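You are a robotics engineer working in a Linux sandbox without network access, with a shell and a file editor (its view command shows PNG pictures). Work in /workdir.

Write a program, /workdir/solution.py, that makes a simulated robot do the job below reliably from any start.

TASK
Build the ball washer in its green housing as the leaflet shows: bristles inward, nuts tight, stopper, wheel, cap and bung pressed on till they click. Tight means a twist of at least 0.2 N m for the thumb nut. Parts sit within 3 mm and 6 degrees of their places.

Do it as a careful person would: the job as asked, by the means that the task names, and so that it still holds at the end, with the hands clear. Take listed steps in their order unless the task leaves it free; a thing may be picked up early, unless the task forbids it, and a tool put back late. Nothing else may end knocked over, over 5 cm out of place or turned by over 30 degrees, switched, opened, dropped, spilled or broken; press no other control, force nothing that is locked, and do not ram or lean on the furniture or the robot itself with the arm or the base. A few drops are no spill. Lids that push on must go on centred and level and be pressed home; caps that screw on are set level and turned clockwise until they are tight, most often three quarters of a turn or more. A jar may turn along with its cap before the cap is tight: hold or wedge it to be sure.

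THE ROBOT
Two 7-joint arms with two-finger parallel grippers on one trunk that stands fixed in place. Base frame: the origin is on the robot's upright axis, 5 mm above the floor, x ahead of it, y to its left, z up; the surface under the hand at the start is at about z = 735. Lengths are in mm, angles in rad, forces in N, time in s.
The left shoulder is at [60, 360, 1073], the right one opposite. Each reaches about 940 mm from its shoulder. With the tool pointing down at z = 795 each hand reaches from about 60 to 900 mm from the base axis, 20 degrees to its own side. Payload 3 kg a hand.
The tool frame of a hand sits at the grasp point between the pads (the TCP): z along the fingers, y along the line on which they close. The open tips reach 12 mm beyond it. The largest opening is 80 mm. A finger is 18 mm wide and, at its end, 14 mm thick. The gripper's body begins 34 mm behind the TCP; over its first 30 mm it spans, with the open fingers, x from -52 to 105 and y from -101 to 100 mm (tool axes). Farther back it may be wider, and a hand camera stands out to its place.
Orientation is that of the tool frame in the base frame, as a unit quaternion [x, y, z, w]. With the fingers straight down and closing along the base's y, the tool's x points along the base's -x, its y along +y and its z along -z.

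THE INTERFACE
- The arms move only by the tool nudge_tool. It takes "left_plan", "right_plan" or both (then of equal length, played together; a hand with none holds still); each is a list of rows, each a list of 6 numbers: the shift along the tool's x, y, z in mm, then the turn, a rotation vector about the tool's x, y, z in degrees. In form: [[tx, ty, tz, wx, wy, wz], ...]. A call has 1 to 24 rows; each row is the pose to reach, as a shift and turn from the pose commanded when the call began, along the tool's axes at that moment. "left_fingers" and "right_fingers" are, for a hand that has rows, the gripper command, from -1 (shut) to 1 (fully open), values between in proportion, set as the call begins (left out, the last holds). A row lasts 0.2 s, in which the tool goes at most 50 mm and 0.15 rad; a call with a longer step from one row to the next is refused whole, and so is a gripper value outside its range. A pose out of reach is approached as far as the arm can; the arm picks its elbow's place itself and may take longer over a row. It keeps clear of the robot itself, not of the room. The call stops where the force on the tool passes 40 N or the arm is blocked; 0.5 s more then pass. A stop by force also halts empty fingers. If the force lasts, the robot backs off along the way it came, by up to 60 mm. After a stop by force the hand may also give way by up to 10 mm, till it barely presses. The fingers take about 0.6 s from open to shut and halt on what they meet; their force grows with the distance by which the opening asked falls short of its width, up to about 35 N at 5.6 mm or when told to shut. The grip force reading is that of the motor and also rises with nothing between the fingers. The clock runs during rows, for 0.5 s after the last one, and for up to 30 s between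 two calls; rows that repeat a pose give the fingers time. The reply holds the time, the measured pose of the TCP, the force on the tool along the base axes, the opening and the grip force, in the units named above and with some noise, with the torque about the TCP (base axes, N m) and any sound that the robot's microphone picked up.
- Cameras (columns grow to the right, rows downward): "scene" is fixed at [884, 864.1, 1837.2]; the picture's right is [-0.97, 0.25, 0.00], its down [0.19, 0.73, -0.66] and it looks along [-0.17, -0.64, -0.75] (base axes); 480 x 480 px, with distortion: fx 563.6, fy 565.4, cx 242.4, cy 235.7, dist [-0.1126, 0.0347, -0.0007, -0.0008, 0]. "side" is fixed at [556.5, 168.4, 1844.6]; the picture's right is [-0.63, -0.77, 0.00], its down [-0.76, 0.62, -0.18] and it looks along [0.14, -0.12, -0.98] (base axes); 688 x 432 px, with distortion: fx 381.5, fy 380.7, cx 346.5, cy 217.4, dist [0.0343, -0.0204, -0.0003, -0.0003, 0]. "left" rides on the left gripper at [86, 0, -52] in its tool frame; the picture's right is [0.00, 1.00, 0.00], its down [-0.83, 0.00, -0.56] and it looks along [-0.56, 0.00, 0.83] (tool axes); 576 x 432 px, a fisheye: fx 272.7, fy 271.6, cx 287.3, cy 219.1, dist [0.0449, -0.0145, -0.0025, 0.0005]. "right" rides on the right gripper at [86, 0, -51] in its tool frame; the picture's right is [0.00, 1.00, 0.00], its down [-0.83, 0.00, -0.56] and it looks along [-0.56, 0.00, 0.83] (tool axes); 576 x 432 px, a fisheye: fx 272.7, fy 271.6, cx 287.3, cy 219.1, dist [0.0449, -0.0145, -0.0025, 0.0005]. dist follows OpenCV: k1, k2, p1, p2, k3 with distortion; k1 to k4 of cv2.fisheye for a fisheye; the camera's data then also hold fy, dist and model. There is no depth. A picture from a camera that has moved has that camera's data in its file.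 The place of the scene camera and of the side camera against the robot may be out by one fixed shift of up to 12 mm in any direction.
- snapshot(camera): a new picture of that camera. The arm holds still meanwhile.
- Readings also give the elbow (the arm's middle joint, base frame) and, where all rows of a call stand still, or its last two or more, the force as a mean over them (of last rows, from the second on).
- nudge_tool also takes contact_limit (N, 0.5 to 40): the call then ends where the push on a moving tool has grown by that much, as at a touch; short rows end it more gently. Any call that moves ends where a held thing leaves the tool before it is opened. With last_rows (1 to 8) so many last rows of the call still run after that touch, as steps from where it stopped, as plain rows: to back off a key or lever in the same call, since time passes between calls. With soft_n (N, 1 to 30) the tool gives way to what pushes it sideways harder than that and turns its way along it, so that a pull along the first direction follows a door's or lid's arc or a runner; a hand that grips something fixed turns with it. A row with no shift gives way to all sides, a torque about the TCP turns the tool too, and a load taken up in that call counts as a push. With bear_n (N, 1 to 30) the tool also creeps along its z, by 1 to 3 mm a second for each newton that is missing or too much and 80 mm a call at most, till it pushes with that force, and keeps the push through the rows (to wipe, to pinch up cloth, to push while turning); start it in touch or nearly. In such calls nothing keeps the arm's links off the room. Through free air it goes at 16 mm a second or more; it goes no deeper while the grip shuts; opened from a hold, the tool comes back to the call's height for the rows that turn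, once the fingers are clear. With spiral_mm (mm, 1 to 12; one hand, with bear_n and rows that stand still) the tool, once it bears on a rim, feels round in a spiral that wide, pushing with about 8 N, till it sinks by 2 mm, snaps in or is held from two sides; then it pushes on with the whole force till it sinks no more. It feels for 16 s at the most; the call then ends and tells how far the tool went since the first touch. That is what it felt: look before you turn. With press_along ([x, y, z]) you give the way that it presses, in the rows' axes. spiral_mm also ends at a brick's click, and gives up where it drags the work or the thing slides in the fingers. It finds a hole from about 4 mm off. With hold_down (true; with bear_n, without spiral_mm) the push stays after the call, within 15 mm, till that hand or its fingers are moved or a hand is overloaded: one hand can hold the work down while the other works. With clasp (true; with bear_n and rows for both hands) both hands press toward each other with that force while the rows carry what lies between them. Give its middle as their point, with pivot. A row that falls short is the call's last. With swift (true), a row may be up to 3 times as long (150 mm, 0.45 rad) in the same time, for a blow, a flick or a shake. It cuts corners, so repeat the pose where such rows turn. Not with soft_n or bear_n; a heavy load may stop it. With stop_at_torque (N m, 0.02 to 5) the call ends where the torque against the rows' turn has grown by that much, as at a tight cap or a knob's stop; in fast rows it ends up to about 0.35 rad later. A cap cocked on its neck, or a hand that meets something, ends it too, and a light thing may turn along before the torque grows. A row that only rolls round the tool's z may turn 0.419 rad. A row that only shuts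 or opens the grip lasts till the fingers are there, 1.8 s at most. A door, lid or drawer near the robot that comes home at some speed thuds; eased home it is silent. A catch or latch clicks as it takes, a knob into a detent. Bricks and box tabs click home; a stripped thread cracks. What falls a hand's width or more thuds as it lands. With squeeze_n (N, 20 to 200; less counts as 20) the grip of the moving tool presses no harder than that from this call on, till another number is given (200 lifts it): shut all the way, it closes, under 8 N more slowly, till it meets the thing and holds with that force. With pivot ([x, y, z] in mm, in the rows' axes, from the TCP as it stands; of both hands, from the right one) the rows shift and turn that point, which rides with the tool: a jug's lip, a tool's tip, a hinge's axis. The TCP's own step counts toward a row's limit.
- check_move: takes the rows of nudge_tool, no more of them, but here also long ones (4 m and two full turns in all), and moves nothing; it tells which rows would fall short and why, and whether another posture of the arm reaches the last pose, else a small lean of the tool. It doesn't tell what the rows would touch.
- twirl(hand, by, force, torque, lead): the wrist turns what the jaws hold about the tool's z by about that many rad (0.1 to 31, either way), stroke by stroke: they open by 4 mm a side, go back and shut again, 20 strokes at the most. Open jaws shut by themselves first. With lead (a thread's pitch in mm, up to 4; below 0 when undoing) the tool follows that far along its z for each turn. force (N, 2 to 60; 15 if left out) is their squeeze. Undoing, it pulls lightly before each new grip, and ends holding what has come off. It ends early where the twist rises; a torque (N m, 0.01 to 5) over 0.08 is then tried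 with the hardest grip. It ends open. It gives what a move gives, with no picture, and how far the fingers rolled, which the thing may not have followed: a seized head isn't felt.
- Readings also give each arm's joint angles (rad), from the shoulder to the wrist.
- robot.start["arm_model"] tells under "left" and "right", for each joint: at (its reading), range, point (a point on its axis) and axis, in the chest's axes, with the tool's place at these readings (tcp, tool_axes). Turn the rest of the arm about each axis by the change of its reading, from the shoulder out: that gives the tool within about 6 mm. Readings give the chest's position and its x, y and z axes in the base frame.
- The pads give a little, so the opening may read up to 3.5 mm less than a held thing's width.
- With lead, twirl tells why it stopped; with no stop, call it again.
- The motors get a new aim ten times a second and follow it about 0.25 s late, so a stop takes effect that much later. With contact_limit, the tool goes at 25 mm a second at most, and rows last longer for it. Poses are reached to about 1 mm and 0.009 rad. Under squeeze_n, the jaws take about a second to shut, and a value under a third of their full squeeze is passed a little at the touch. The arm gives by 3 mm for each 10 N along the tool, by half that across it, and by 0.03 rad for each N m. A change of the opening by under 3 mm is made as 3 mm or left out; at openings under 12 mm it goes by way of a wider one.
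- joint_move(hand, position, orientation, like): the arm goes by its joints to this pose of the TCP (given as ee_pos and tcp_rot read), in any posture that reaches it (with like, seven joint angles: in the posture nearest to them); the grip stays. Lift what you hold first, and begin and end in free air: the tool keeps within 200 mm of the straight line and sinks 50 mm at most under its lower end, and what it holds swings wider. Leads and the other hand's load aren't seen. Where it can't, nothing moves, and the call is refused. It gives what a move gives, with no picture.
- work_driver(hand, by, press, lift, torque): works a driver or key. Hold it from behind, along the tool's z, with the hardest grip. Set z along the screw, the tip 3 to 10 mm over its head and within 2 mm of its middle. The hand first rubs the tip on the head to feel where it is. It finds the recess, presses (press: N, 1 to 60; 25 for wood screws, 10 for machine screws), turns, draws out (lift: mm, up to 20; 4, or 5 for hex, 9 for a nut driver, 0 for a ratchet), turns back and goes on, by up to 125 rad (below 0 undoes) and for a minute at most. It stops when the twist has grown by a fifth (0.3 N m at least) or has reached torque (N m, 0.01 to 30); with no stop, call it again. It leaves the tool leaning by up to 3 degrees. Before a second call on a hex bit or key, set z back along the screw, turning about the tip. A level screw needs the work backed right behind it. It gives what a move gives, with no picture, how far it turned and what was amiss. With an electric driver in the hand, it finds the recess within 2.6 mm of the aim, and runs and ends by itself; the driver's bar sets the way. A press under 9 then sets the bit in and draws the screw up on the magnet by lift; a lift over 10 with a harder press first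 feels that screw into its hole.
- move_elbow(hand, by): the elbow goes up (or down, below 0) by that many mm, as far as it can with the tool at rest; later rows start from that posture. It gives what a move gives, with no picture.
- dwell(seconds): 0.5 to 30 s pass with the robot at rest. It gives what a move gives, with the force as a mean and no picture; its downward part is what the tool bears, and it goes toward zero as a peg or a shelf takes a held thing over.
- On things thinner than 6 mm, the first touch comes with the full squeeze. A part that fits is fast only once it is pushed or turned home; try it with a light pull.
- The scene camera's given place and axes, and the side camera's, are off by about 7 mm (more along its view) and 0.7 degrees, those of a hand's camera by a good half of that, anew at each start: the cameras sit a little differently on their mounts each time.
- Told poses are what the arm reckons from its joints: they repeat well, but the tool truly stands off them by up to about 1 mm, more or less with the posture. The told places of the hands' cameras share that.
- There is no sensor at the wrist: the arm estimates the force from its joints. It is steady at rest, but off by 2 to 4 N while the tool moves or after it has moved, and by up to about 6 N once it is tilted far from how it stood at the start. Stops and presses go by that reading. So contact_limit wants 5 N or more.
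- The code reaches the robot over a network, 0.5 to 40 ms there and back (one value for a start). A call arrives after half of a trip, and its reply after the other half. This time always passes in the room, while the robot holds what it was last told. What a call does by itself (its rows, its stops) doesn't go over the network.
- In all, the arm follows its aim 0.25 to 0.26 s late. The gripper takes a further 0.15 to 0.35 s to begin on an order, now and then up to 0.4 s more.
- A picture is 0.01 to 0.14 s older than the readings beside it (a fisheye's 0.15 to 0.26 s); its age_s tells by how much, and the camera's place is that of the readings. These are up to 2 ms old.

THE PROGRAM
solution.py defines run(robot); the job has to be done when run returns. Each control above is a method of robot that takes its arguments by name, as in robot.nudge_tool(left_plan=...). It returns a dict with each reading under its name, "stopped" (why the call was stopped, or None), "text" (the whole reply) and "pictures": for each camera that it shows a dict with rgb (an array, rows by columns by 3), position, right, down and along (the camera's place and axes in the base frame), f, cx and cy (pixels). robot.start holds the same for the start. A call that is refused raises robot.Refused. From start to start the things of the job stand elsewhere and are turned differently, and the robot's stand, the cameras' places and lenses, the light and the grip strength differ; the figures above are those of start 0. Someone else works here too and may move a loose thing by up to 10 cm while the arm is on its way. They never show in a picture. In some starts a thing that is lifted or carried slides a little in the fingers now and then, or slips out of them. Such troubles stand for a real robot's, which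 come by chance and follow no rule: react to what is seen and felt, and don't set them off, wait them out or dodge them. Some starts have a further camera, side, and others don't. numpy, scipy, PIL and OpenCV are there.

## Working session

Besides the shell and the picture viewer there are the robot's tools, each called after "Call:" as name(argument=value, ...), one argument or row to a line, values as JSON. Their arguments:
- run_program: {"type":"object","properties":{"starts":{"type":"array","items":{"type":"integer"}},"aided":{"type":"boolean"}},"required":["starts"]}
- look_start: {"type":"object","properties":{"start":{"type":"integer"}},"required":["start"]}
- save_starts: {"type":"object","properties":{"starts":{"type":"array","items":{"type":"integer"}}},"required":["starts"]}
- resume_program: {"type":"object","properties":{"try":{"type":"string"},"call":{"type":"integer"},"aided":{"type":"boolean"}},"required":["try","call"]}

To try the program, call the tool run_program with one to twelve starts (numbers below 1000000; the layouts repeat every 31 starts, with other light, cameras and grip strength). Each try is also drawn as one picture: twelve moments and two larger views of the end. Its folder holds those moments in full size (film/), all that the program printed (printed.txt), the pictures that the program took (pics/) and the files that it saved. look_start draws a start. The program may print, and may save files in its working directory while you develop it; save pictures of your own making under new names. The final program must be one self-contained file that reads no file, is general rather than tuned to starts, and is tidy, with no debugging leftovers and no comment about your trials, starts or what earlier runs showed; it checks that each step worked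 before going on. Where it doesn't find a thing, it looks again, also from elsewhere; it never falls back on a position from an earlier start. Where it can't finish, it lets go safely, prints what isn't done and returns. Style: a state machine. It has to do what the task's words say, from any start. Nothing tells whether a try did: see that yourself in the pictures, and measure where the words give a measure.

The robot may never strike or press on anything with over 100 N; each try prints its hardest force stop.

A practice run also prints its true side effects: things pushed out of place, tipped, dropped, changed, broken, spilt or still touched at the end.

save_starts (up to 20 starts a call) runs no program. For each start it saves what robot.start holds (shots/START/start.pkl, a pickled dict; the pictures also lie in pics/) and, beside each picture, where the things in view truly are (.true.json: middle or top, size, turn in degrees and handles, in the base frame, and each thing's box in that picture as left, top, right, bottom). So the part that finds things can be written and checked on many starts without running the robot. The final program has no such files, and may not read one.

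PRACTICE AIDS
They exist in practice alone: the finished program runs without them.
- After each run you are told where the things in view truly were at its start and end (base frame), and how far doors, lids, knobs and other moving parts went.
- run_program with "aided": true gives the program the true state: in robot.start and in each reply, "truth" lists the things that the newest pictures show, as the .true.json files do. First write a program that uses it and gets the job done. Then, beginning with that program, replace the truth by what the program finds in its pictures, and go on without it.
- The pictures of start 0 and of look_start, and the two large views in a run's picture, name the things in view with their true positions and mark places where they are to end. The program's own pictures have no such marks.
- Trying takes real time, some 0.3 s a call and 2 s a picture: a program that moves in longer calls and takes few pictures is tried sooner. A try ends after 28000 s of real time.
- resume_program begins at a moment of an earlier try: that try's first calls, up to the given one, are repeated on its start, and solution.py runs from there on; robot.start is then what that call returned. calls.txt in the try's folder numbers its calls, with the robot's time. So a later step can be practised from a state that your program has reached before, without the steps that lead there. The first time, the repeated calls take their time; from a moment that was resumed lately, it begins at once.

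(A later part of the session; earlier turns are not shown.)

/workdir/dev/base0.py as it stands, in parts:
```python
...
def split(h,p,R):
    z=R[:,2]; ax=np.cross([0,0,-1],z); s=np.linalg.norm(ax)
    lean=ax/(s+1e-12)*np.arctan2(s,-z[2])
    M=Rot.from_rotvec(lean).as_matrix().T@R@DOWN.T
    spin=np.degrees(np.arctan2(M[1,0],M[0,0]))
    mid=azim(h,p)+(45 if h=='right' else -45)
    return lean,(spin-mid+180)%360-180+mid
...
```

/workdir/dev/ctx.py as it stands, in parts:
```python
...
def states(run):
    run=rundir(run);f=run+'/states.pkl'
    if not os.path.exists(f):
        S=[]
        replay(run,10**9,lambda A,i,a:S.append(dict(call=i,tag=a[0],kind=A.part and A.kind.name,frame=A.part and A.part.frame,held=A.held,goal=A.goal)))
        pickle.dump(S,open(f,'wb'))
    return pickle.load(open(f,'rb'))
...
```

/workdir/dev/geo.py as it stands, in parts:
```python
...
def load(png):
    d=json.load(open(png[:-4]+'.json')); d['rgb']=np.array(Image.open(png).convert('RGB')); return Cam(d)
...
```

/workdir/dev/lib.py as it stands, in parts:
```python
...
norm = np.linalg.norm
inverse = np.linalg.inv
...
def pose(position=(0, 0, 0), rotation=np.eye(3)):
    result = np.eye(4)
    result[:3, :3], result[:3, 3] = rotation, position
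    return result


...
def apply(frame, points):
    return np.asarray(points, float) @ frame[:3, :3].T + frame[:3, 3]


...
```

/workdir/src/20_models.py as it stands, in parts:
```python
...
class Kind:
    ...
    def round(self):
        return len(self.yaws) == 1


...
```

Call:
run_program(
  starts=[31,32,34,35,36,37,40,41,43,52,54,61],
  aided=true,
)

```text
start 31: the program ran to its end; ended at 370 s after 268 calls; force stops 0; side effects: none; picture: runs/025_start31/film.png
truly, at the start (base frame, mm): floor brush middle [687.0, 342.0, 751.0], turned -103.0 degrees; stiff brush middle [672.0, -232.0, 774.0], turned -98.0 degrees; soft brush middle [659.0, -325.0, 774.0], turned -98.0 degrees; stiff brush middle [665.0, -278.0, 774.0], turned -98.0 degrees; soft brush middle [652.0, -372.0, 774.0], turned -98.0 degrees; stiff brush middle [639.0, -465.0, 774.0], turned -98.0 degrees; soft brush middle [646.0, -418.0, 774.0], turned -98.0 degrees; rotor brush middle [762.0, -459.0, 781.0], turned -105.0 degrees; seal ring middle [822.0, -322.0, 742.0], turned -95.0 degrees; washer cover middle [875.0, 222.0, 758.0], turned -112.0 degrees; bearing bush middle [631.0, 119.0, 756.0], turned -78.0 degrees; towel post middle [663.0, 209.0, 792.0], turned -78.0 degrees; groove brush middle [678.0, 136.0, 781.0], turned -78.0 degrees; thumb nut middle [592.0, -159.0, 744.0], turned -77.0 degrees; thumb nut middle [559.0, -215.0, 744.0], turned -80.0 degrees; thumb nut middle [579.0, -367.0, 744.0], turned -128.0 degrees
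truly, at the end (base frame, mm): floor brush middle [772.0, -43.0, 767.0], turned -123.0 degrees; stiff brush middle [829.0, -17.0, 785.0], turned -66.0 degrees; soft brush middle [719.0, -206.0, 744.0], turned -5.0 degrees; stiff brush middle [764.0, -105.0, 785.0], turned 174.0 degrees; soft brush middle [652.0, -372.0, 774.0], turned -98.0 degrees; stiff brush middle [721.0, -5.0, 785.0], turned 54.0 degrees; soft brush middle [646.0, -418.0, 774.0], turned -98.0 degrees; rotor brush middle [762.0, -459.0, 781.0], turned -105.0 degrees; seal ring middle [822.0, -322.0, 742.0], turned -95.0 degrees; washer cover middle [875.0, 222.0, 758.0], turned -112.0 degrees; bearing bush middle [631.0, 119.0, 756.0], turned -78.0 degrees; towel post middle [663.0, 209.0, 792.0], turned -78.0 degrees; groove brush middle [678.0, 136.0, 781.0], turned -78.0 degrees; thumb nut middle [592.0, -159.0, 744.0], turned -77.0 degrees; thumb nut middle [559.0, -215.0, 744.0], turned -80.0 degrees; thumb nut middle [579.0, -367.0, 744.0], turned -128.0 degrees
ne 1110, in run
    state = getattr(self, state.name.lower())()
  File "solution.py", line 1250, in carry
    self.travel(self.arm, self.place_pose(self.kind.entry + 25))
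    ~~~~~~~~~~~^^^^^^^^^^^^^^^^^^^^^^^^^^^^^^^^^^^^^^^^^^^^^^^^^
  File "solution.py", line 1137, in travel
    raise Trouble(f"the {arm.name} arm was stopped on its way")
<run_path>.Trouble: the right arm was stopped on its way

cpu 21 calls 269

start 32: the program ran to its end; ended at 737 s after 548 calls; force stops 0; side effects: none; picture: runs/025_start32/film.png
truly, at the start (base frame, mm): floor brush middle [688.0, 356.0, 745.0], turned -102.0 degrees; stiff brush middle [635.0, -270.0, 768.0], turned -99.0 degrees; soft brush middle [621.0, -362.0, 768.0], turned -99.0 degrees; stiff brush middle [628.0, -316.0, 768.0], turned -99.0 degrees; soft brush middle [614.0, -409.0, 768.0], turned -99.0 degrees; stiff brush middle [599.0, -502.0, 768.0], turned -99.0 degrees; soft brush middle [606.0, -455.0, 768.0], turned -99.0 degrees; rotor brush middle [686.0, -507.0, 775.0], turned -100.0 degrees; seal ring middle [768.0, -344.0, 736.0], turned -102.0 degrees; washer cover middle [876.0, 211.0, 752.0], turned -101.0 degrees; bearing bush middle [628.0, 132.0, 750.0], turned -111.0 degrees; towel post middle [704.0, 191.0, 786.0], turned -111.0 degrees; groove brush middle [677.0, 121.0, 775.0], turned -111.0 degrees; thumb nut middle [576.0, -191.0, 738.0], turned -108.0 degrees; thumb nut middle [559.0, -256.0, 738.0], turned -109.0 degrees; thumb nut middle [534.0, -319.0, 738.0], turned -123.0 degrees
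truly, at the end (base frame, mm): floor brush middle [766.0, -82.0, 761.0], turned -127.0 degrees; stiff brush middle [826.0, -61.0, 779.0], turned -71.0 degrees; soft brush middle [707.0, -104.0, 779.0], turned 109.0 degrees; stiff brush middle [755.0, -144.0, 779.0], turned 170.0 degrees; soft brush middle [814.0, -123.0, 779.0], turned -130.0 degrees; stiff brush middle [718.0, -41.0, 779.0], turned 50.0 degrees; soft brush middle [779.0, -20.0, 779.0], turned -11.0 degrees; rotor brush middle [766.0, -81.0, 819.0], turned -64.0 degrees; seal ring middle [767.0, -82.0, 788.0], turned -73.0 degrees; washer cover middle [779.0, -84.0, 813.0], turned -100.0 degrees; bearing bush middle [628.0, 132.0, 750.0], turned -111.0 degrees; towel post middle [704.0, 191.0, 786.0], turned -111.0 degrees; groove brush middle [677.0, 121.0, 775.0], turned -111.0 degrees; thumb nut middle [576.0, -191.0, 738.0], turned -108.0 degrees; thumb nut middle [742.0, 14.0, 832.0], turned -96.0 degrees; thumb nut middle [864.0, -100.0, 832.0], turned 58.0 degrees
       ~~~~^^^^^^
  File "solution.py", line 1355, in run
    Assembly(robot).run()
    ~~~~~~~~~~~~~~~~~~~^^
  File "solution.py", line 1110, in run
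    state = getattr(self, state.name.lower())()
  File "solution.py", line 1184, in choose
    places = [self.rate(loose[0], self.bench.housing @ seat, kind.drop) for seat in free]
                        ~~~~~^^^
IndexError: list index out of range

cpu 30 calls 549

start 34: the program ran to its end; ended at 260 s after 187 calls; force stops 0; side effects: none; picture: runs/025_start34/film.png
truly, at the start (base frame, mm): floor brush middle [654.0, 398.0, 746.0], turned -98.0 degrees; stiff brush middle [660.0, -214.0, 769.0], turned -98.0 degrees; soft brush middle [647.0, -307.0, 769.0], turned -98.0 degrees; stiff brush middle [654.0, -261.0, 769.0], turned -98.0 degrees; soft brush middle [640.0, -354.0, 769.0], turned -98.0 degrees; stiff brush middle [627.0, -447.0, 769.0], turned -98.0 degrees; soft brush middle [634.0, -400.0, 769.0], turned -98.0 degrees; rotor brush middle [717.0, -480.0, 776.0], turned -64.0 degrees; seal ring middle [794.0, -287.0, 737.0], turned -94.0 degrees; washer cover middle [834.0, 241.0, 754.0], turned -96.0 degrees; bearing bush middle [582.0, 189.0, 751.0], turned -98.0 degrees; towel post middle [643.0, 263.0, 787.0], turned -98.0 degrees; groove brush middle [632.0, 188.0, 776.0], turned -98.0 degrees; thumb nut middle [570.0, -66.0, 739.0], turned -71.0 degrees; thumb nut middle [573.0, -189.0, 739.0], turned -115.0 degrees; thumb nut middle [587.0, -301.0, 739.0], turned -100.0 degrees
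truly, at the end (base frame, mm): floor brush middle [755.0, -25.0, 762.0], turned 177.0 degrees; stiff brush middle [660.0, -214.0, 769.0], turned -99.0 degrees; soft brush middle [647.0, -307.0, 769.0], turned -98.0 degrees; stiff brush middle [813.0, 1.0, 780.0], turned -66.0 degrees; soft brush middle [640.0, -354.0, 769.0], turned -98.0 degrees; stiff brush middle [627.0, -447.0, 769.0], turned -98.0 degrees; soft brush middle [634.0, -400.0, 769.0], turned -98.0 degrees; rotor brush middle [717.0, -480.0, 776.0], turned -64.0 degrees; seal ring middle [794.0, -287.0, 737.0], turned -94.0 degrees; washer cover middle [834.0, 241.0, 754.0], turned -96.0 degrees; bearing bush middle [582.0, 189.0, 751.0], turned -98.0 degrees; towel post middle [643.0, 263.0, 787.0], turned -98.0 degrees; groove brush middle [632.0, 188.0, 776.0], turned -98.0 degrees; thumb nut middle [570.0, -66.0, 739.0], turned -71.0 degrees; thumb nut middle [573.0, -189.0, 739.0], turned -115.0 degrees; thumb nut middle [587.0, -301.0, 739.0], turned -100.0 degrees
    ~~~~~~~~~~~~~~~~~~~^^
  File "solution.py", line 1110, in run
    state = getattr(self, state.name.lower())()
  File "solution.py", line 1222, in grasp
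    arm.settle(tool, stride=4, contact_limit=8)
    ~~~~~~~~~~^^^^^^^^^^^^^^^^^^^^^^^^^^^^^^^^^
  File "solution.py", line 846, in settle
    raise Trouble(f"the {self.name} hand met something")
<run_path>.Trouble: the right hand met something

cpu 20 calls 188

start 35: the program ran to its end; ended at 1831 s after 1077 calls; force stops 0; side effects: bw hatch is still touched; picture: runs/025_start35/film.png
truly, at the start (base frame, mm): floor brush middle [763.0, 268.0, 752.0], turned -89.0 degrees; stiff brush middle [630.0, -326.0, 775.0], turned -102.0 degrees; soft brush middle [611.0, -418.0, 775.0], turned -102.0 degrees; stiff brush middle [620.0, -372.0, 775.0], turned -102.0 degrees; soft brush middle [602.0, -464.0, 775.0], turned -102.0 degrees; stiff brush middle [583.0, -556.0, 775.0], turned -102.0 degrees; soft brush middle [592.0, -510.0, 775.0], turned -102.0 degrees; rotor brush middle [687.0, -579.0, 782.0], turned -105.0 degrees; seal ring middle [771.0, -416.0, 743.0], turned -107.0 degrees; washer cover middle [926.0, 130.0, 760.0], turned -105.0 degrees; bearing bush middle [653.0, 65.0, 757.0], turned -94.0 degrees; towel post middle [709.0, 143.0, 793.0], turned -94.0 degrees; groove brush middle [704.0, 68.0, 782.0], turned -94.0 degrees; thumb nut middle [599.0, -202.0, 745.0], turned -86.0 degrees; thumb nut middle [582.0, -266.0, 745.0], turned -80.0 degrees; thumb nut middle [513.0, -392.0, 745.0], turned -79.0 degrees
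truly, at the end (base frame, mm): floor brush middle [777.0, -148.0, 768.0], turned -163.0 degrees; stiff brush middle [761.0, -209.0, 786.0], turned 165.0 degrees; soft brush middle [822.0, -193.0, 786.0], turned -135.0 degrees; stiff brush middle [732.0, -103.0, 786.0], turned 45.0 degrees; soft brush middle [793.0, -87.0, 786.0], turned -15.0 degrees; stiff brush middle [838.0, -132.0, 786.0], turned -74.0 degrees; soft brush middle [716.0, -165.0, 786.0], turned 105.0 degrees; rotor brush middle [777.0, -148.0, 826.0], turned -65.0 degrees; seal ring middle [777.0, -147.0, 795.0], turned -77.0 degrees; washer cover middle [789.0, -150.0, 821.0], turned -105.0 degrees; bearing bush middle [653.0, 65.0, 757.0], turned -94.0 degrees; towel post middle [709.0, 143.0, 793.0], turned -94.0 degrees; groove brush middle [704.0, 68.0, 782.0], turned -94.0 degrees; thumb nut middle [759.0, -51.0, 833.0], turned -31.0 degrees; thumb nut middle [714.0, -224.0, 833.0], turned -46.0 degrees; thumb nut middle [873.0, -173.0, 833.0], turned 90.0 degrees
    ~~~~~~~~~~~~~~~~~~~^^
  File "solution.py", line 1110, in run
    state = getattr(self, state.name.lower())()
  File "solution.py", line 1222, in grasp
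    arm.settle(tool, stride=4, contact_limit=8)
    ~~~~~~~~~~^^^^^^^^^^^^^^^^^^^^^^^^^^^^^^^^^
  File "solution.py", line 846, in settle
    raise Trouble(f"the {self.name} hand met something")
<run_path>.Trouble: the right hand met something

cpu 35 calls 1078

start 36: the program ran to its end; ended at 696 s after 538 calls; force stops 0; side effects: none; picture: runs/025_start36/film.png
truly, at the start (base frame, mm): floor brush middle [658.0, 428.0, 745.0], turned -99.0 degrees; stiff brush middle [641.0, -197.0, 768.0], turned -91.0 degrees; soft brush middle [639.0, -291.0, 768.0], turned -91.0 degrees; stiff brush middle [640.0, -244.0, 768.0], turned -91.0 degrees; soft brush middle [638.0, -338.0, 768.0], turned -91.0 degrees; stiff brush middle [636.0, -432.0, 768.0], turned -91.0 degrees; soft brush middle [637.0, -385.0, 768.0], turned -91.0 degrees; rotor brush middle [738.0, -408.0, 775.0], turned -75.0 degrees; seal ring middle [812.0, -225.0, 735.0], turned -92.0 degrees; washer cover middle [841.0, 307.0, 752.0], turned -92.0 degrees; bearing bush middle [601.0, 213.0, 750.0], turned -87.0 degrees; towel post middle [647.0, 298.0, 786.0], turned -87.0 degrees; groove brush middle [651.0, 223.0, 775.0], turned -87.0 degrees; thumb nut middle [630.0, -137.0, 738.0], turned -109.0 degrees; thumb nut middle [546.0, -141.0, 738.0], turned -115.0 degrees; thumb nut middle [541.0, -203.0, 738.0], turned -124.0 degrees
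truly, at the end (base frame, mm): floor brush middle [755.0, 11.0, 761.0], turned 167.0 degrees; stiff brush middle [811.0, 38.0, 779.0], turned -64.0 degrees; soft brush middle [760.0, 74.0, 779.0], turned -5.0 degrees; stiff brush middle [749.0, -52.0, 779.0], turned 176.0 degrees; soft brush middle [806.0, -25.0, 779.0], turned -125.0 degrees; stiff brush middle [703.0, 47.0, 779.0], turned 56.0 degrees; soft brush middle [697.0, -17.0, 779.0], turned 116.0 degrees; rotor brush middle [756.0, 14.0, 820.0], turned -43.0 degrees; seal ring middle [754.0, 11.0, 787.0], turned -71.0 degrees; washer cover middle [786.0, 71.0, 812.0], turned -93.0 degrees; bearing bush middle [601.0, 213.0, 750.0], turned -87.0 degrees; towel post middle [647.0, 298.0, 786.0], turned -87.0 degrees; groove brush middle [651.0, 223.0, 775.0], turned -87.0 degrees; thumb nut middle [630.0, -137.0, 738.0], turned -109.0 degrees; thumb nut middle [546.0, -141.0, 738.0], turned -115.0 degrees; thumb nut middle [541.0, -203.0, 738.0], turned -124.0 degrees
     ~~~~^^^^^^
  File "solution.py", line 1355, in run
    Assembly(robot).run()
    ~~~~~~~~~~~~~~~~~~~^^
  File "solution.py", line 1110, in run
    state = getattr(self, state.name.lower())()
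  File "solution.py", line 1227, in grasp
    self.see_held(arm.look())
    ~~~~~~~~~~~~~^^^^^^^^^^^^
  File "solution.py", line 1238, in see_held
    raise Trouble("lost it")
<run_path>.Trouble: lost it

cpu 30 calls 539

start 37: the program ran to its end; ended at 826 s after 596 calls; force stops 0; side effects: none; picture: runs/025_start37/film.png
truly, at the start (base frame, mm): floor brush middle [593.0, 556.0, 762.0], turned -83.0 degrees; stiff brush middle [685.0, -67.0, 785.0], turned -83.0 degrees; soft brush middle [697.0, -160.0, 785.0], turned -83.0 degrees; stiff brush middle [691.0, -114.0, 785.0], turned -83.0 degrees; soft brush middle [702.0, -207.0, 785.0], turned -83.0 degrees; stiff brush middle [714.0, -300.0, 785.0], turned -83.0 degrees; soft brush middle [708.0, -254.0, 785.0], turned -83.0 degrees; rotor brush middle [773.0, -286.0, 792.0], turned -87.0 degrees; seal ring middle [840.0, -116.0, 753.0], turned -94.0 degrees; washer cover middle [798.0, 459.0, 770.0], turned -75.0 degrees; bearing bush middle [550.0, 292.0, 767.0], turned -87.0 degrees; towel post middle [596.0, 376.0, 803.0], turned -87.0 degrees; groove brush middle [600.0, 301.0, 792.0], turned -87.0 degrees; thumb nut middle [599.0, 10.0, 755.0], turned -83.0 degrees; thumb nut middle [584.0, -42.0, 755.0], turned -53.0 degrees; thumb nut middle [583.0, -151.0, 755.0], turned -89.0 degrees
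truly, at the end (base frame, mm): floor brush middle [742.0, 131.0, 778.0], turned -175.0 degrees; stiff brush middle [683.0, 155.0, 796.0], turned 67.0 degrees; soft brush middle [734.0, 194.0, 796.0], turned 7.0 degrees; stiff brush middle [792.0, 170.0, 796.0], turned -53.0 degrees; soft brush middle [800.0, 107.0, 796.0], turned -113.0 degrees; stiff brush middle [750.0, 69.0, 796.0], turned -172.0 degrees; soft brush middle [692.0, 93.0, 796.0], turned 127.0 degrees; rotor brush middle [742.0, 131.0, 836.0], turned -58.0 degrees; seal ring middle [742.0, 135.0, 815.0], turned -66.0 degrees; washer cover middle [754.0, 134.0, 841.0], turned -83.0 degrees; bearing bush middle [550.0, 292.0, 767.0], turned -87.0 degrees; towel post middle [596.0, 376.0, 803.0], turned -87.0 degrees; groove brush middle [600.0, 301.0, 792.0], turned -87.0 degrees; thumb nut middle [709.0, 43.0, 864.0], turned -62.0 degrees; thumb nut middle [680.0, 275.0, 755.0], turned -15.0 degrees; thumb nut middle [842.0, 154.0, 853.0], turned -61.0 degrees
rm, first, angle = self.reach_for_nut(self.part)
                        ~~~~~~~~~~~~~~~~~~^^^^^^^^^^^
  File "solution.py", line 1304, in reach_for_nut
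    arm.settle(first, stride=4, contact_limit=10)
    ~~~~~~~~~~^^^^^^^^^^^^^^^^^^^^^^^^^^^^^^^^^^^
  File "solution.py", line 846, in settle
    raise Trouble(f"the {self.name} hand met something")
<run_path>.Trouble: the left hand met something

cpu 34 calls 597

start 40: the program ran to its end; ended at 2346 s after 1463 calls; force stops 0; side effects: none; picture: runs/025_start40/film.png
truly, at the start (base frame, mm): floor brush middle [690.0, 348.0, 750.0], turned -100.0 degrees; stiff brush middle [689.0, -213.0, 773.0], turned -100.0 degrees; soft brush middle [672.0, -306.0, 773.0], turned -100.0 degrees; stiff brush middle [681.0, -260.0, 773.0], turned -100.0 degrees; soft brush middle [664.0, -352.0, 773.0], turned -100.0 degrees; stiff brush middle [647.0, -445.0, 773.0], turned -100.0 degrees; soft brush middle [656.0, -398.0, 773.0], turned -100.0 degrees; rotor brush middle [722.0, -460.0, 780.0], turned -100.0 degrees; seal ring middle [849.0, -300.0, 741.0], turned -94.0 degrees; washer cover middle [911.0, 238.0, 757.0], turned -86.0 degrees; bearing bush middle [644.0, 140.0, 755.0], turned -99.0 degrees; towel post middle [706.0, 214.0, 791.0], turned -99.0 degrees; groove brush middle [695.0, 140.0, 780.0], turned -99.0 degrees; thumb nut middle [576.0, -143.0, 743.0], turned -90.0 degrees; thumb nut middle [590.0, -263.0, 743.0], turned -80.0 degrees; thumb nut middle [600.0, -197.0, 743.0], turned -135.0 degrees
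truly, at the end (base frame, mm): floor brush middle [788.0, -42.0, 766.0], turned -129.0 degrees; stiff brush middle [845.0, -16.0, 784.0], turned -66.0 degrees; soft brush middle [795.0, 21.0, 784.0], turned -6.0 degrees; stiff brush middle [781.0, -105.0, 784.0], turned 174.0 degrees; soft brush middle [838.0, -80.0, 784.0], turned -127.0 degrees; stiff brush middle [737.0, -4.0, 784.0], turned 54.0 degrees; soft brush middle [729.0, -67.0, 784.0], turned 114.0 degrees; rotor brush middle [788.0, -43.0, 824.0], turned -67.0 degrees; seal ring middle [788.0, -42.0, 793.0], turned -64.0 degrees; washer cover middle [800.0, -44.0, 818.0], turned -96.0 degrees; bearing bush middle [788.0, -43.0, 836.0], turned -113.0 degrees; towel post middle [867.0, -151.0, 796.0], turned -150.0 degrees; groove brush middle [676.0, -122.0, 785.0], turned -127.0 degrees; thumb nut middle [886.0, -53.0, 831.0], turned 96.0 degrees; thumb nut middle [736.0, -126.0, 831.0], turned -93.0 degrees; thumb nut middle [756.0, 52.0, 831.0], turned -84.0 degrees
cpu 44 calls 1464

start 41: the program ran to its end; ended at 1925 s after 1152 calls; force stops 0; side effects: none; picture: runs/025_start41/film.png
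truly, at the start (base frame, mm): floor brush middle [669.0, 308.0, 759.0], turned -100.0 degrees; stiff brush middle [604.0, -312.0, 782.0], turned -105.0 degrees; soft brush middle [580.0, -403.0, 782.0], turned -105.0 degrees; stiff brush middle [592.0, -358.0, 782.0], turned -105.0 degrees; soft brush middle [568.0, -448.0, 782.0], turned -105.0 degrees; stiff brush middle [543.0, -539.0, 782.0], turned -105.0 degrees; soft brush middle [555.0, -494.0, 782.0], turned -105.0 degrees; rotor brush middle [669.0, -478.0, 789.0], turned -87.0 degrees; seal ring middle [752.0, -363.0, 750.0], turned -101.0 degrees; washer cover middle [868.0, 177.0, 767.0], turned -96.0 degrees; bearing bush middle [605.0, 103.0, 764.0], turned -97.0 degrees; towel post middle [665.0, 178.0, 800.0], turned -97.0 degrees; groove brush middle [655.0, 104.0, 789.0], turned -97.0 degrees; thumb nut middle [546.0, -143.0, 752.0], turned -131.0 degrees; thumb nut middle [535.0, -309.0, 752.0], turned -109.0 degrees; thumb nut middle [628.0, -257.0, 752.0], turned -93.0 degrees
truly, at the end (base frame, mm): stiff brush middle [798.0, -86.0, 793.0], turned -71.0 degrees; soft brush middle [677.0, -124.0, 793.0], turned 108.0 degrees; stiff brush middle [724.0, -167.0, 793.0], turned 168.0 degrees; soft brush middle [784.0, -147.0, 793.0], turned -131.0 degrees; stiff brush middle [691.0, -63.0, 793.0], turned 49.0 degrees; soft brush middle [751.0, -43.0, 793.0], turned -12.0 degrees; rotor brush middle [737.0, -106.0, 833.0], turned -60.0 degrees; seal ring middle [737.0, -105.0, 802.0], turned -75.0 degrees; washer cover middle [749.0, -108.0, 828.0], turned -102.0 degrees; bearing bush middle [737.0, -106.0, 845.0], turned 86.0 degrees; towel post middle [665.0, 178.0, 800.0], turned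 -97.0 degrees; groove brush middle [655.0, 104.0, 789.0], turned -97.0 degrees; thumb nut middle [834.0, -126.0, 840.0], turned -156.0 degrees; thumb nut middle [715.0, -9.0, 840.0], turned -103.0 degrees; thumb nut middle [678.0, -184.0, 840.0], turned -75.0 degrees; hatch stopper middle [688.0, -95.0, 840.0], turned -27.0 degrees
       ~~~~^^^^^^
  File "solution.py", line 1355, in run
    Assembly(robot).run()
    ~~~~~~~~~~~~~~~~~~~^^
  File "solution.py", line 1110, in run
    state = getattr(self, state.name.lower())()
  File "solution.py", line 1184, in choose
    places = [self.rate(loose[0], self.bench.housing @ seat, kind.drop) for seat in free]
                        ~~~~~^^^
IndexError: list index out of range

cpu 38 calls 1153

start 43: the program ran to its end; ended at 452 s after 331 calls; force stops 0; side effects: none; picture: runs/025_start43/film.png
truly, at the start (base frame, mm): floor brush middle [688.0, 345.0, 751.0], turned -88.0 degrees; stiff brush middle [621.0, -287.0, 774.0], turned -101.0 degrees; soft brush middle [604.0, -379.0, 774.0], turned -101.0 degrees; stiff brush middle [612.0, -333.0, 774.0], turned -101.0 degrees; soft brush middle [595.0, -426.0, 774.0], turned -101.0 degrees; stiff brush middle [577.0, -518.0, 774.0], turned -101.0 degrees; soft brush middle [586.0, -472.0, 774.0], turned -101.0 degrees; rotor brush middle [658.0, -555.0, 781.0], turned -106.0 degrees; seal ring middle [765.0, -364.0, 741.0], turned -116.0 degrees; washer cover middle [919.0, 143.0, 758.0], turned -104.0 degrees; bearing bush middle [607.0, 122.0, 756.0], turned -110.0 degrees; towel post middle [682.0, 183.0, 792.0], turned -110.0 degrees; groove brush middle [656.0, 112.0, 781.0], turned -110.0 degrees; thumb nut middle [557.0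, -227.0, 744.0], turned -92.0 degrees; thumb nut middle [533.0, -283.0, 744.0], turned -113.0 degrees; thumb nut middle [542.0, -419.0, 744.0], turned -93.0 degrees
truly, at the end (base frame, mm): floor brush middle [751.0, -107.0, 767.0], turned -116.0 degrees; stiff brush middle [739.0, -169.0, 785.0], turned 169.0 degrees; soft brush middle [604.0, -344.0, 780.0], turned -101.0 degrees; stiff brush middle [704.0, -65.0, 785.0], turned 50.0 degrees; soft brush middle [798.0, -149.0, 785.0], turned -132.0 degrees; stiff brush middle [811.0, -87.0, 785.0], turned -71.0 degrees; soft brush middle [764.0, -45.0, 785.0], turned -12.0 degrees; rotor brush middle [658.0, -555.0, 781.0], turned -106.0 degrees; seal ring middle [765.0, -364.0, 741.0], turned -116.0 degrees; washer cover middle [919.0, 143.0, 758.0], turned -104.0 degrees; bearing bush middle [607.0, 122.0, 756.0], turned -110.0 degrees; towel post middle [682.0, 183.0, 792.0], turned -110.0 degrees; groove brush middle [656.0, 112.0, 781.0], turned -110.0 degrees; thumb nut middle [557.0, -227.0, 744.0], turned -92.0 degrees; thumb nut middle [533.0, -283.0, 744.0], turned -113.0 degrees; thumb nut middle [542.0, -419.0, 744.0], turned -93.0 degrees
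ne 1110, in run
    state = getattr(self, state.name.lower())()
  File "solution.py", line 1250, in carry
    self.travel(self.arm, self.place_pose(self.kind.entry + 25))
    ~~~~~~~~~~~^^^^^^^^^^^^^^^^^^^^^^^^^^^^^^^^^^^^^^^^^^^^^^^^^
  File "solution.py", line 1137, in travel
    raise Trouble(f"the {arm.name} arm was stopped on its way")
<run_path>.Trouble: the right arm was stopped on its way

cpu 23 calls 332

start 52: the program ran to its end; ended at 193 s after 134 calls; force stops 0; side effects: bw brush is still touched; picture: runs/025_start52/film.png
truly, at the start (base frame, mm): floor brush middle [719.0, 398.0, 750.0], turned -69.0 degrees; stiff brush middle [644.0, -199.0, 773.0], turned -92.0 degrees; soft brush middle [641.0, -293.0, 773.0], turned -92.0 degrees; stiff brush middle [642.0, -246.0, 773.0], turned -92.0 degrees; soft brush middle [639.0, -340.0, 773.0], turned -92.0 degrees; stiff brush middle [635.0, -434.0, 773.0], turned -92.0 degrees; soft brush middle [637.0, -387.0, 773.0], turned -92.0 degrees; rotor brush middle [723.0, -445.0, 780.0], turned -90.0 degrees; seal ring middle [783.0, -298.0, 741.0], turned -98.0 degrees; washer cover middle [933.0, 209.0, 758.0], turned -112.0 degrees; bearing bush middle [633.0, 144.0, 755.0], turned -98.0 degrees; towel post middle [694.0, 219.0, 791.0], turned -98.0 degrees; groove brush middle [684.0, 144.0, 780.0], turned -98.0 degrees; thumb nut middle [586.0, -178.0, 743.0], turned -92.0 degrees; thumb nut middle [580.0, -264.0, 743.0], turned -107.0 degrees; thumb nut middle [573.0, -314.0, 743.0], turned -103.0 degrees
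truly, at the end (base frame, mm): floor brush middle [764.0, -44.0, 766.0], turned -122.0 degrees; stiff brush middle [645.0, -199.0, 773.0], turned -92.0 degrees; soft brush middle [641.0, -293.0, 773.0], turned -92.0 degrees; stiff brush middle [642.0, -246.0, 773.0], turned -92.0 degrees; soft brush middle [639.0, -340.0, 773.0], turned -92.0 degrees; stiff brush middle [635.0, -434.0, 773.0], turned -92.0 degrees; soft brush middle [637.0, -387.0, 773.0], turned -92.0 degrees; rotor brush middle [723.0, -445.0, 780.0], turned -90.0 degrees; seal ring middle [783.0, -298.0, 741.0], turned -98.0 degrees; washer cover middle [933.0, 209.0, 758.0], turned -112.0 degrees; bearing bush middle [633.0, 144.0, 755.0], turned -98.0 degrees; towel post middle [694.0, 219.0, 791.0], turned -98.0 degrees; groove brush middle [684.0, 144.0, 780.0], turned -98.0 degrees; thumb nut middle [586.0, -178.0, 743.0], turned -92.0 degrees; thumb nut middle [580.0, -264.0, 743.0], turned -107.0 degrees; thumb nut middle [573.0, -314.0, 743.0], turned -103.0 degrees
    ~~~~~~~~~~~~~~~~~~~^^
  File "solution.py", line 1110, in run
    state = getattr(self, state.name.lower())()
  File "solution.py", line 1222, in grasp
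    arm.settle(tool, stride=4, contact_limit=8)
    ~~~~~~~~~~^^^^^^^^^^^^^^^^^^^^^^^^^^^^^^^^^
  File "solution.py", line 846, in settle
    raise Trouble(f"the {self.name} hand met something")
<run_path>.Trouble: the right hand met something

cpu 17 calls 135

start 54: the program ran to its end; ended at 766 s after 576 calls; force stops 0; side effects: none; picture: runs/025_start54/film.png
truly, at the start (base frame, mm): floor brush middle [739.0, 323.0, 763.0], turned -113.0 degrees; stiff brush middle [623.0, -305.0, 786.0], turned -99.0 degrees; soft brush middle [609.0, -398.0, 786.0], turned -99.0 degrees; stiff brush middle [616.0, -352.0, 786.0], turned -99.0 degrees; soft brush middle [601.0, -444.0, 786.0], turned -99.0 degrees; stiff brush middle [586.0, -537.0, 786.0], turned -99.0 degrees; soft brush middle [594.0, -491.0, 786.0], turned -99.0 degrees; rotor brush middle [677.0, -474.0, 793.0], turned -105.0 degrees; seal ring middle [766.0, -342.0, 753.0], turned -99.0 degrees; washer cover middle [910.0, 182.0, 770.0], turned -104.0 degrees; bearing bush middle [631.0, 125.0, 768.0], turned -108.0 degrees; towel post middle [704.0, 188.0, 804.0], turned -108.0 degrees; groove brush middle [681.0, 116.0, 793.0], turned -108.0 degrees; thumb nut middle [576.0, -241.0, 756.0], turned -110.0 degrees; thumb nut middle [531.0, -295.0, 756.0], turned -95.0 degrees; thumb nut middle [530.0, -356.0, 756.0], turned -96.0 degrees
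truly, at the end (base frame, mm): floor brush middle [762.0, -95.0, 779.0], turned -155.0 degrees; stiff brush middle [749.0, -157.0, 797.0], turned 169.0 degrees; soft brush middle [701.0, -115.0, 797.0], turned 108.0 degrees; stiff brush middle [714.0, -54.0, 797.0], turned 48.0 degrees; soft brush middle [809.0, -137.0, 797.0], turned -131.0 degrees; stiff brush middle [822.0, -76.0, 797.0], turned -71.0 degrees; soft brush middle [774.0, -34.0, 797.0], turned -12.0 degrees; rotor brush middle [761.0, -95.0, 837.0], turned -81.0 degrees; seal ring middle [761.0, -95.0, 805.0], turned -75.0 degrees; washer cover middle [773.0, -98.0, 831.0], turned -102.0 degrees; bearing bush middle [631.0, 125.0, 768.0], turned -108.0 degrees; towel post middle [704.0, 188.0, 804.0], turned -108.0 degrees; groove brush middle [681.0, 116.0, 793.0], turned -108.0 degrees; thumb nut middle [859.0, -115.0, 850.0], turned 90.0 degrees; thumb nut middle [530.0, -294.0, 756.0], turned -69.0 degrees; thumb nut middle [739.0, 1.0, 850.0], turned -69.0 degrees
ne 1110, in run
    state = getattr(self, state.name.lower())()
  File "solution.py", line 1250, in carry
    self.travel(self.arm, self.place_pose(self.kind.entry + 25))
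    ~~~~~~~~~~~^^^^^^^^^^^^^^^^^^^^^^^^^^^^^^^^^^^^^^^^^^^^^^^^^
  File "solution.py", line 1137, in travel
    raise Trouble(f"the {arm.name} arm was stopped on its way")
<run_path>.Trouble: the right arm was stopped on its way

cpu 30 calls 577

start 61: the program ran to its end; ended at 534 s after 391 calls; force stops 0; side effects: none; picture: runs/025_start61/film.png
truly, at the start (base frame, mm): floor brush middle [703.0, 382.0, 747.0], turned -102.0 degrees; stiff brush middle [676.0, -213.0, 770.0], turned -92.0 degrees; soft brush middle [672.0, -307.0, 770.0], turned -92.0 degrees; stiff brush middle [674.0, -260.0, 770.0], turned -92.0 degrees; soft brush middle [671.0, -354.0, 770.0], turned -92.0 degrees; stiff brush middle [667.0, -448.0, 770.0], turned -92.0 degrees; soft brush middle [669.0, -401.0, 770.0], turned -92.0 degrees; rotor brush middle [773.0, -424.0, 777.0], turned -85.0 degrees; seal ring middle [817.0, -273.0, 738.0], turned -97.0 degrees; washer cover middle [907.0, 281.0, 755.0], turned -84.0 degrees; bearing bush middle [651.0, 180.0, 752.0], turned -95.0 degrees; towel post middle [708.0, 257.0, 788.0], turned -95.0 degrees; groove brush middle [702.0, 183.0, 777.0], turned -95.0 degrees; thumb nut middle [628.0, -92.0, 740.0], turned -96.0 degrees; thumb nut middle [594.0, -224.0, 740.0], turned -78.0 degrees; thumb nut middle [576.0, -276.0, 740.0], turned -134.0 degrees
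truly, at the end (base frame, mm): floor brush middle [792.0, -25.0, 763.0], turned -139.0 degrees; stiff brush middle [849.0, 1.0, 781.0], turned -68.0 degrees; soft brush middle [798.0, 37.0, 781.0], turned -6.0 degrees; stiff brush middle [785.0, -88.0, 781.0], turned 174.0 degrees; soft brush middle [842.0, -62.0, 781.0], turned -126.0 degrees; stiff brush middle [741.0, 12.0, 781.0], turned 55.0 degrees; soft brush middle [734.0, -51.0, 781.0], turned 114.0 degrees; rotor brush middle [773.0, -424.0, 777.0], turned -85.0 degrees; seal ring middle [804.0, -268.0, 738.0], turned -100.0 degrees; washer cover middle [907.0, 281.0, 755.0], turned -84.0 degrees; bearing bush middle [651.0, 180.0, 752.0], turned -95.0 degrees; towel post middle [708.0, 257.0, 788.0], turned -95.0 degrees; groove brush middle [702.0, 183.0, 777.0], turned -95.0 degrees; thumb nut middle [628.0, -92.0, 740.0], turned -96.0 degrees; thumb nut middle [594.0, -224.0, 740.0], turned -78.0 degrees; thumb nut middle [576.0, -276.0, 740.0], turned -134.0 degrees
ne 1110, in run
    state = getattr(self, state.name.lower())()
  File "solution.py", line 1250, in carry
    self.travel(self.arm, self.place_pose(self.kind.entry + 25))
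    ~~~~~~~~~~~^^^^^^^^^^^^^^^^^^^^^^^^^^^^^^^^^^^^^^^^^^^^^^^^^
  File "solution.py", line 1137, in travel
    raise Trouble(f"the {arm.name} arm was stopped on its way")
<run_path>.Trouble: the right arm was stopped on its way

cpu 24 calls 392
```

```bash
cd /workdir/dev && cat > drops.py <<'P'
import sys,glob
from rec import *
for run in sorted(glob.glob(f'/workdir/runs/{sys.argv[1]}*')):
    L=pickle.load(open(run+'/rec.pkl','rb'));print(run[-7:])
    for i,(n,kw,r) in enumerate(L):
        if 'heard' in r or 'left the tool' in str(r.get('stopped')):
            h=kw.get('hand') or ('left' if 'left_plan' in kw else 'right')
            p=[l[2] for l in L[:i] if h+'_ee_pos' in l[2]][-1]
            print('  ',i,n,h,len(kw.get(h+'_plan',[])),p[h+'_ee_pos'],'->',r.get(h+'_ee_pos'),'t',p['clock'],r.get('clock'),'w',p[h+'_width'],r.get(h+'_width'),r.get('heard'),str(r['stopped'])[:70])
P
python drops.py 025
```

```text
start31
   264 nudge_tool right 16 [660.3, -325.7, 830.8] -> [798.7, -113.6, 893.9] t 363.7 367.0 w 11.6 0.0 thud stopped in row 13 (right hand): the held thing left the tool; the comm
start32
start34
start35
start36
start37
start40
   1204 nudge_tool right 10 [736.6, -36.7, 843.2] -> [737.2, -36.5, 841.4] t 1990.3 1992.8 w 21.0 21.0 snap None
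   1282 nudge_tool right 10 [787.1, -40.5, 879.6] -> [789.2, -40.1, 878.2] t 2091.2 2093.7 w 56.7 56.7 snap None
   1407 nudge_tool right 10 [786.5, -40.2, 896.8] -> [787.6, -40.6, 895.5] t 2261.5 2264.0 w 24.5 24.5 snap None
   1452 nudge_tool left 10 [695.6, 60.2, 788.8] -> [696.3, 60.4, 784.4] t 2327.7 2330.2 w 15.0 15.0 snap None
start41
   1101 nudge_tool right 10 [687.9, -95.6, 851.3] -> [688.5, -95.2, 849.8] t 1857.5 1860.0 w 20.9 20.9 snap None
start43
   327 nudge_tool right 24 [605.2, -380.3, 829.1] -> [628.2, -313.5, 912.2] t 446.7 449.2 w 29.3 0.0 thud stopped in row 10 (right hand): the held thing left the tool; the comm
start52
start54
   572 nudge_tool right 15 [528.9, -295.3, 788.9] -> [557.6, -275.7, 887.9] t 761.3 763.1 w 25.2 0.0 thud stopped in row 7 (right hand): the held thing left the tool; the comma
start61
   387 nudge_tool right 14 [750.8, -222.4, 773.0] -> [751.0, -222.3, 862.3] t 529.8 531.1 w 6.2 0.0 None stopped in row 4 (right hand): the held thing left the tool; the comma
```

```bash
cd /workdir && for s in 31 32 34 35 36 37 40 41 43 52 54 61; do echo "--- $s"; grep -E "housing|missing" runs/025_start$s/notes.txt | cut -d' ' -f2- | tr '\n' ' '; echo; python - <<P
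import re,ast,numpy as np
k=None
for l in open('runs/025_start$s/notes.txt'):
    if '==' in l: k=l.split('==')[1].split('[')[0].strip()
    m=re.match(r'\[(\d+)\] (held|seen) (\[.*?\]) (\[.*?\]|\S+) (\S+)',l)
    if m:
        a=np.array(ast.literal_eval(m[3]));b=np.atleast_1d(ast.literal_eval(m[4]))
        if np.abs(a).max()>(2 if m[2]=='held' else 3) or np.abs(b).max()>5 or float(m[5])<0.35: print('  ',k,l.strip())
P
done 2>&1 | sed 's/, /,/g'
```

```text
--- 31
housing [771.5,-42.6,738.2] -5.98 0.77 housing [770.0,-42.0,736.1] -5.92 0.84 missing [] 
--- 32
housing [766.3,-82.0,730.9] -10.44 0.82 housing [766.3,-81.9,730.8] -10.49 0.81 missing ['thumb nut']    places = [self.rate(loose[0],self.bench.housing @ seat,kind.drop) for seat in free] 
   stiff brush [207] seen [0.1,7.0,0.0] 1.86 0.72
   stiff brush [211] seen [-0.4,-6.5,-0.0] -1.65 0.75
   thumb nut [494] held [0.3,0.1,0.1] [-0.0,-0.4,-0.0] 0.23 24.4
   thumb nut [497] held [0.3,0.1,0.1] [-0.0,-0.5,-0.0] 0.19 24.4
--- 34
housing [755.6,-24.6,732.3] -6.07 0.75 housing [755.4,-24.6,732.0] -5.98 0.76 missing [] 
--- 35
housing [778.0,-147.6,739.1] -14.66 0.74 housing [777.6,-148.2,738.4] -14.69 0.66 missing [] 
--- 36
housing [754.9,12.8,731.3] -4.23 0.79 housing [753.7,11.0,729.2] -4.47 0.8 missing [] 
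   soft brush [252] held [-0.1,-0.2,-0.0] [1.5,-0.9,-0.5] 0.31 11.3
   thumb nut [496] seen [-5.2,-5.2,0.0] 0.0 0.0
   thumb nut [511] seen [-4.4,-7.1,0.0] 0.0 0.61
--- 37
housing [741.9,131.6,747.4] 7.43 0.82 housing [741.7,131.8,748.1] 7.52 0.78 missing [] 
   cover [450] held [-0.2,-0.1,0.1] [0.3,-2.2,0.2] 0.21 33.1
   cover [452] held [-0.0,-0.2,0.0] [0.2,-2.4,0.3] 0.22 33.1
--- 40
housing [787.0,-41.2,735.5] -6.43 0.81 housing [787.4,-42.2,735.9] -6.46 0.81 missing [] 
--- 41
housing [738.2,-105.7,745.7] -12.03 0.81 housing [737.9,-104.7,744.8] -11.91 0.77 missing ['wheel']    places = [self.rate(loose[0],self.bench.housing @ seat,kind.drop) for seat in free] 
--- 43
housing [751.3,-107.1,736.1] -11.35 0.72 housing [751.9,-108.1,737.5] -11.16 0.72 missing [] 
--- 52
housing [763.3,-42.1,735.7] -7.68 0.78 housing [763.4,-42.6,734.7] -7.68 0.75 missing [] 
--- 54
housing [761.3,-95.5,748.0] -11.64 0.73 housing [761.9,-96.0,748.8] -11.6 0.74 missing [] 
--- 61
housing [791.2,-24.4,733.1] -6.08 0.81 housing [792.0,-25.3,733.7] -5.98 0.79 missing [] 
   floor brush [92] seen [-3.2,4.4,0.0] -0.0 0.19
```

```bash
cd /workdir/dev && cat > slides.py <<'P'
import sys,glob
from rec import *
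for run in sorted(glob.glob(f'/workdir/runs/{sys.argv[1]}*')):
    L=pickle.load(open(run+'/rec.pkl','rb'));S=pickle.load(open(run+'/states.pkl','rb'))
    for a,s in enumerate(S):
        if s['tag']!='width': continue
        end=[t['call'] for t in S[a:] if t['tag'] in('insert',)];end=end[0] if end else len(L)
        h='left' if 'left_plan' in L[s['call']][1] else 'right';prev=None
        for i in range(s['call'],end):
            r=L[i][2]
            if h+'_ee_pos' not in r: continue
            tool=pose(r[h+'_ee_pos'],Rotation.from_quat(r[h+'_tcp_rot']).as_matrix())
            T=[t for t in r.get('truth',[]) if s['kind'] in t['name']]
            if not T: continue
            t=min(T,key=lambda t:norm(t['centre']-tool[:3,3]));p=apply(inverse(tool),t['centre'])
            if prev is not None and 1.9<norm(p-prev[0])<40 and L[i][0]!='snapshot': print(run[-7:],s['kind'],i,(tool[:3,:3]@(p-prev[0])).round(1),(p-prev[0]).round(1),'tilt',prev[1],t['tilt'],r[h+'_width'])
            prev=p,t['tilt']
P
python slides.py 025 | head -50
```

```text
start35 stiff brush 224 [-1.2 -1.4 -0.5] [ 0.9 -1.7  0.5] tilt 1 0 11.5
start35 soft brush 334 [-1.4  1.   0.9] [-1.7  0.2 -0.9] tilt 1 0 29.5
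start36 soft brush 329 [-0.7 -0.9 -2.1] [-0.   1.1  2.1] tilt 1 1 29.3
start36 thumb nut 532 [4.8 1.3 1.6] [-3.3 -2.6 -3.1] tilt 0 0 0.0
start36 thumb nut 533 [4.1 2.6 3.2] [-3.4 -0.9 -4.6] tilt 0 0 0.0
start37 seal ring 368 [-0.9  0.6 -2.1] [-0.7  0.8  2.1] tilt 0 1 7.4
start37 cover 446 [-0.   0.5 -6.6] [0.4 0.2 6.6] tilt 1 1 33.1
start37 thumb nut 495 [-1.2  0.7  5.7] [ 0.7  0.4 -5.8] tilt 0 5 24.6
start40 stiff brush 219 [ 2.2 -1.5  0.5] [-2.3 -1.2 -0.5] tilt 1 1 11.5
start40 soft brush 326 [ 0.4 -1.8 -0.4] [ 0.4 -1.8  0.4] tilt 0 1 29.4
```

```bash
cd /workdir; for s in 34 52 35; do grep -v "^ " runs/025_start$s/notes.txt | grep -v crash | tail -5 | head -3; done; sed -n '/== cover/,$p' runs/025_start36/notes.txt | cut -c1-150| head -22; echo; sed -n '/== seal/,/== thumb/p' runs/025_start37/notes.txt | cut -c1-150 | grep -v rotor; echo; sed -n '/== stopper/,$p' runs/025_start40/notes.txt | grep -Ev "seen|goal|held|width" | cut -c1-110
```

```text
[166] == stiff brush [-55.1, 31.8] right 0 171.87 323.97 30 0.23
[174] seen [-0.1, -0.6, -0.0] 0.0 0.73
[178] seen [0.0, 0.4, -0.0] -0.83 0.68
[113] == stiff brush [55.1, 31.8] right -15 177.82 202.32 30 1.46
[122] seen [0.3, 0.1, -0.0] -0.51 0.7
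[125] seen [-0.7, 0.5, -0.0] 0.33 0.78
[1059] == stopper [-50.0, 0.0] right -15 165.0 202.82 22 1.25
[1064] seen [1.1, -0.4, 0.0] 0.0 0.83
[1068] seen [0.4, -0.1, 0.1] 0.0 0.82
[421] == cover [0.0, 0.0] left 0 118.08 115.65 34 0.36
[437] seen [0.2, -0.0, -0.2] -0.08 0.89
[441] seen [0.1, -0.5, -0.3] 0.03 0.84
[449] width 33.5 34 [-0.9, 1.4, 1.0]
[451] held [0.1, 0.0, -0.1] [0.1, -0.1, 0.2] 0.77 33.5
[465] held [0.1, -0.0, -0.1] [0.1, -0.1, 0.2] 0.75 33.5
[465] goal [0.0, -0.0, 0.0] 0.42
[469] held [0.1, 0.0, -0.1] [0.1, -0.1, 0.1] 0.75 33.5
[469] goal [0.0, 0.0, -0.0] 0.42
[475] insert 0.0 80.4 [-0.5, 1.8, -1.0] []
[477] spiral 42.53 [-0.2, 2.3, 5.6] ['the left tool went since the first touch: [-0.7, -2.1, -23.2]']
[482] verify [-0.1, 0.1, 11.2] 0.13 0.13
[482] == thumb nut [98.9, 0.0] right 30 202.5 25.65 26 2.22
[496] seen [-5.2, -5.2, 0.0] 0.0 0.0
[502] == thumb nut [98.9, 0.0] right 30 202.5 25.65 26 2.22
[511] seen [-4.4, -7.1, 0.0] 0.0 0.61
[515] seen [-0.4, 0.5, 0.0] -0.0 0.67
[531] width 0.0 26 [-1.0, -0.8, 0.5]
[534] held [-0.0, -0.1, -0.0] [0.8, -1.1, -0.3] 0.8 0.0
[534] crash Traceback (most recent call last):
  File "solution.py", line 1409, in run
    try: _run(_rec)

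[351] == seal ring [0.0, 0.0] right 0 247.5 277.48 8.1 0.94
[356] seen [-0.6, -0.2, -0.1] -0.0 0.94
[360] seen [0.2, -0.1, 0.0] 0.0 0.91
[365] width 7.4 8.1 [-0.2, -0.4, 2.5]
[367] held [-0.0, 0.1, -0.1] [0.2, -0.1, -0.1] 0.76 7.4
[372] held [-0.1, 0.3, 0.1] [-0.4, 0.1, -0.8] 0.78 7.4
[372] goal [-0.3, -0.0, 0.1] 0.74
[374] held [-0.1, 0.3, 0.1] [-0.4, 0.1, -0.7] 0.71 7.4
[374] goal [-0.3, 0.3, 0.4] 0.73
[378] insert 8.56 12.13 [0.6, 0.1, 1.4] ['stopped in row 5 (right hand): the force on the tool changed by as much as was asked; the ']
[380] spiral 12.23 [0.7, -0.8, 8.2] ['the right tool went since the first touch: [-3.5, 2.4, -0.2]', 'stopped in row 10 (right hand): it sank and bear
[385] verify [-0.4, -0.5, -0.8] 0.53 0.28
[393] seen [0.1, -0.7, -0.0] 0.0 0.88
[397] seen [-0.5, 0.1, -0.0] 0.0 0.76
[405] width 9.8 10 [-0.2, 0.5, 0.7]
[407] held [0.0, 0.2, 0.1] [0.2, -0.8, -0.1] 0.57 9.8
[412] held [-0.1, 0.3, 0.1] [0.2, -0.9, -0.1] 0.79 9.8
[412] goal [0.2, -0.2, -0.0] 0.68
[414] held [-0.1, 0.2, 0.1] [0.1, -0.9, -0.0] 0.82 9.8
[414] goal [0.4, -0.0, 0.6] 0.65
[418] insert 0.0 -0.82 [0.7, 2.3, 2.2] ['stopped in row 11 (right hand): the force on the tool changed by as much as was asked; the']
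[423] verify [-0.4, -0.3, -0.9] 0.46 0.84
[423] == cover [0.0, 0.0] left 0 128.03 119.98 34 0.36
[433] seen [0.2, -0.3, 0.2] -0.05 0.95
[437] seen [-0.1, -0.4, 0.2] 0.06 0.73
[443] width 33.1 34 [1.2, 0.8, 1.4]
[445] held [0.3, -0.2, -0.2] [0.0, -0.3, 0.0] 0.82 33.1
[450] held [-0.2, -0.1, 0.1] [0.3, -2.2, 0.2] 0.21 33.1
[450] goal [0.2, -0.3, 0.1] 0.82
[452] held [-0.0, -0.2, 0.0] [0.2, -2.4, 0.3] 0.22 33.1
[452] goal [0.2, 0.1, -0.0] 0.81
[456] insert 0.0 20.15 [1.0, 3.2, -0.5] ['stopped in row 3 (left hand): the force on the tool changed by as much as was asked; the c']
[458] spiral 13.46 [-1.8, 2.8, 6.2] ['the left tool went since the first touch: [0.6, 1.4, -6.6]', 'stopped in row 10 (left hand): it sank and bears a
[463] verify [0.6, 0.9, 7.5] 1.47 0.43
[463] == thumb nut [98.9, 0.0] left -8 135.0 164.98 26 0.67

[1169] == stopper [-50.0, 0.0] right -8 172.5 211.06 22 0.59
[1201] insert 0.0 3.26 [2.0, -2.3, -0.7] ['stopped in row 5 (right hand): the force on the tool changed by as 
[1204] press -0.02 [-6.9, -3.8, 24.6] ['heard: snap']
[1209] verify [1.1, -0.4, -0.7] 0.29 0.74
[1209] == bearing bush [0.0, 0.0] right -15 223.88 203.56 27.4 1.04
[1243] insert 0.0 17.71 [-0.1, 1.1, 0.9] ['stopped in row 16 (right hand): the force on the tool changed by as
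[1250] verify [1.9, -0.3, -2.1] 1.02 0.76
[1250] == wheel [0.0, 0.0] right -8 217.5 203.56 58 0.69
[1281] insert 0.0 1.4 [0.3, -0.2, 2.1] ['stopped in row 12 (right hand): the force on the tool changed by as m
[1282] press -0.01 [-5.0, -4.0, 24.4] ['heard: snap']
[1287] verify [2.8, 0.8, -1.5] 0.45 0.79
[1287] == groove brush [-101.9, -91.8] left 0 118.88 91.06 20.8 0.05
[1323] insert 0.0 0.47 [0.4, 0.3, 1.4] ['stopped in row 15 (left hand): the force on the tool changed by as mu
[1328] verify [0.5, -0.5, -0.8] 0.34 0.73
[1328] == towel post [91.8, -99.9] right 25 36.38 346.06 13.6 2.61
[1367] insert 0.0 -0.79 [2.4, 0.5, -0.2] ['stopped in row 17 (right hand): the force on the tool changed by as
[1372] verify [-0.9, 0.1, -0.4] 0.21 0.74
[1372] == cap [0.0, 0.0] right -8 225.0 203.56 26 0.74
[1406] insert 0.0 2.0 [0.7, -0.9, 0.6] ['stopped in row 8 (right hand): the force on the tool changed by as mu
[1407] press 0.7 [-6.8, -5.4, 24.9] ['heard: snap']
[1412] verify [-0.2, -1.0, 1.3] 0.08 0.9
[1412] == bung [-101.8, 92.0] left -15 142.5 121.06 15.6 1.22
[1449] insert 0.0 8.31 [1.0, 0.5, 1.1] ['stopped in row 5 (left hand): the force on the tool changed by as muc
[1452] press 0.32 [-7.3, 3.7, 24.4] ['heard: snap']
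[1457] verify [-1.0, 1.0, 1.5] 0.31 0.76
```

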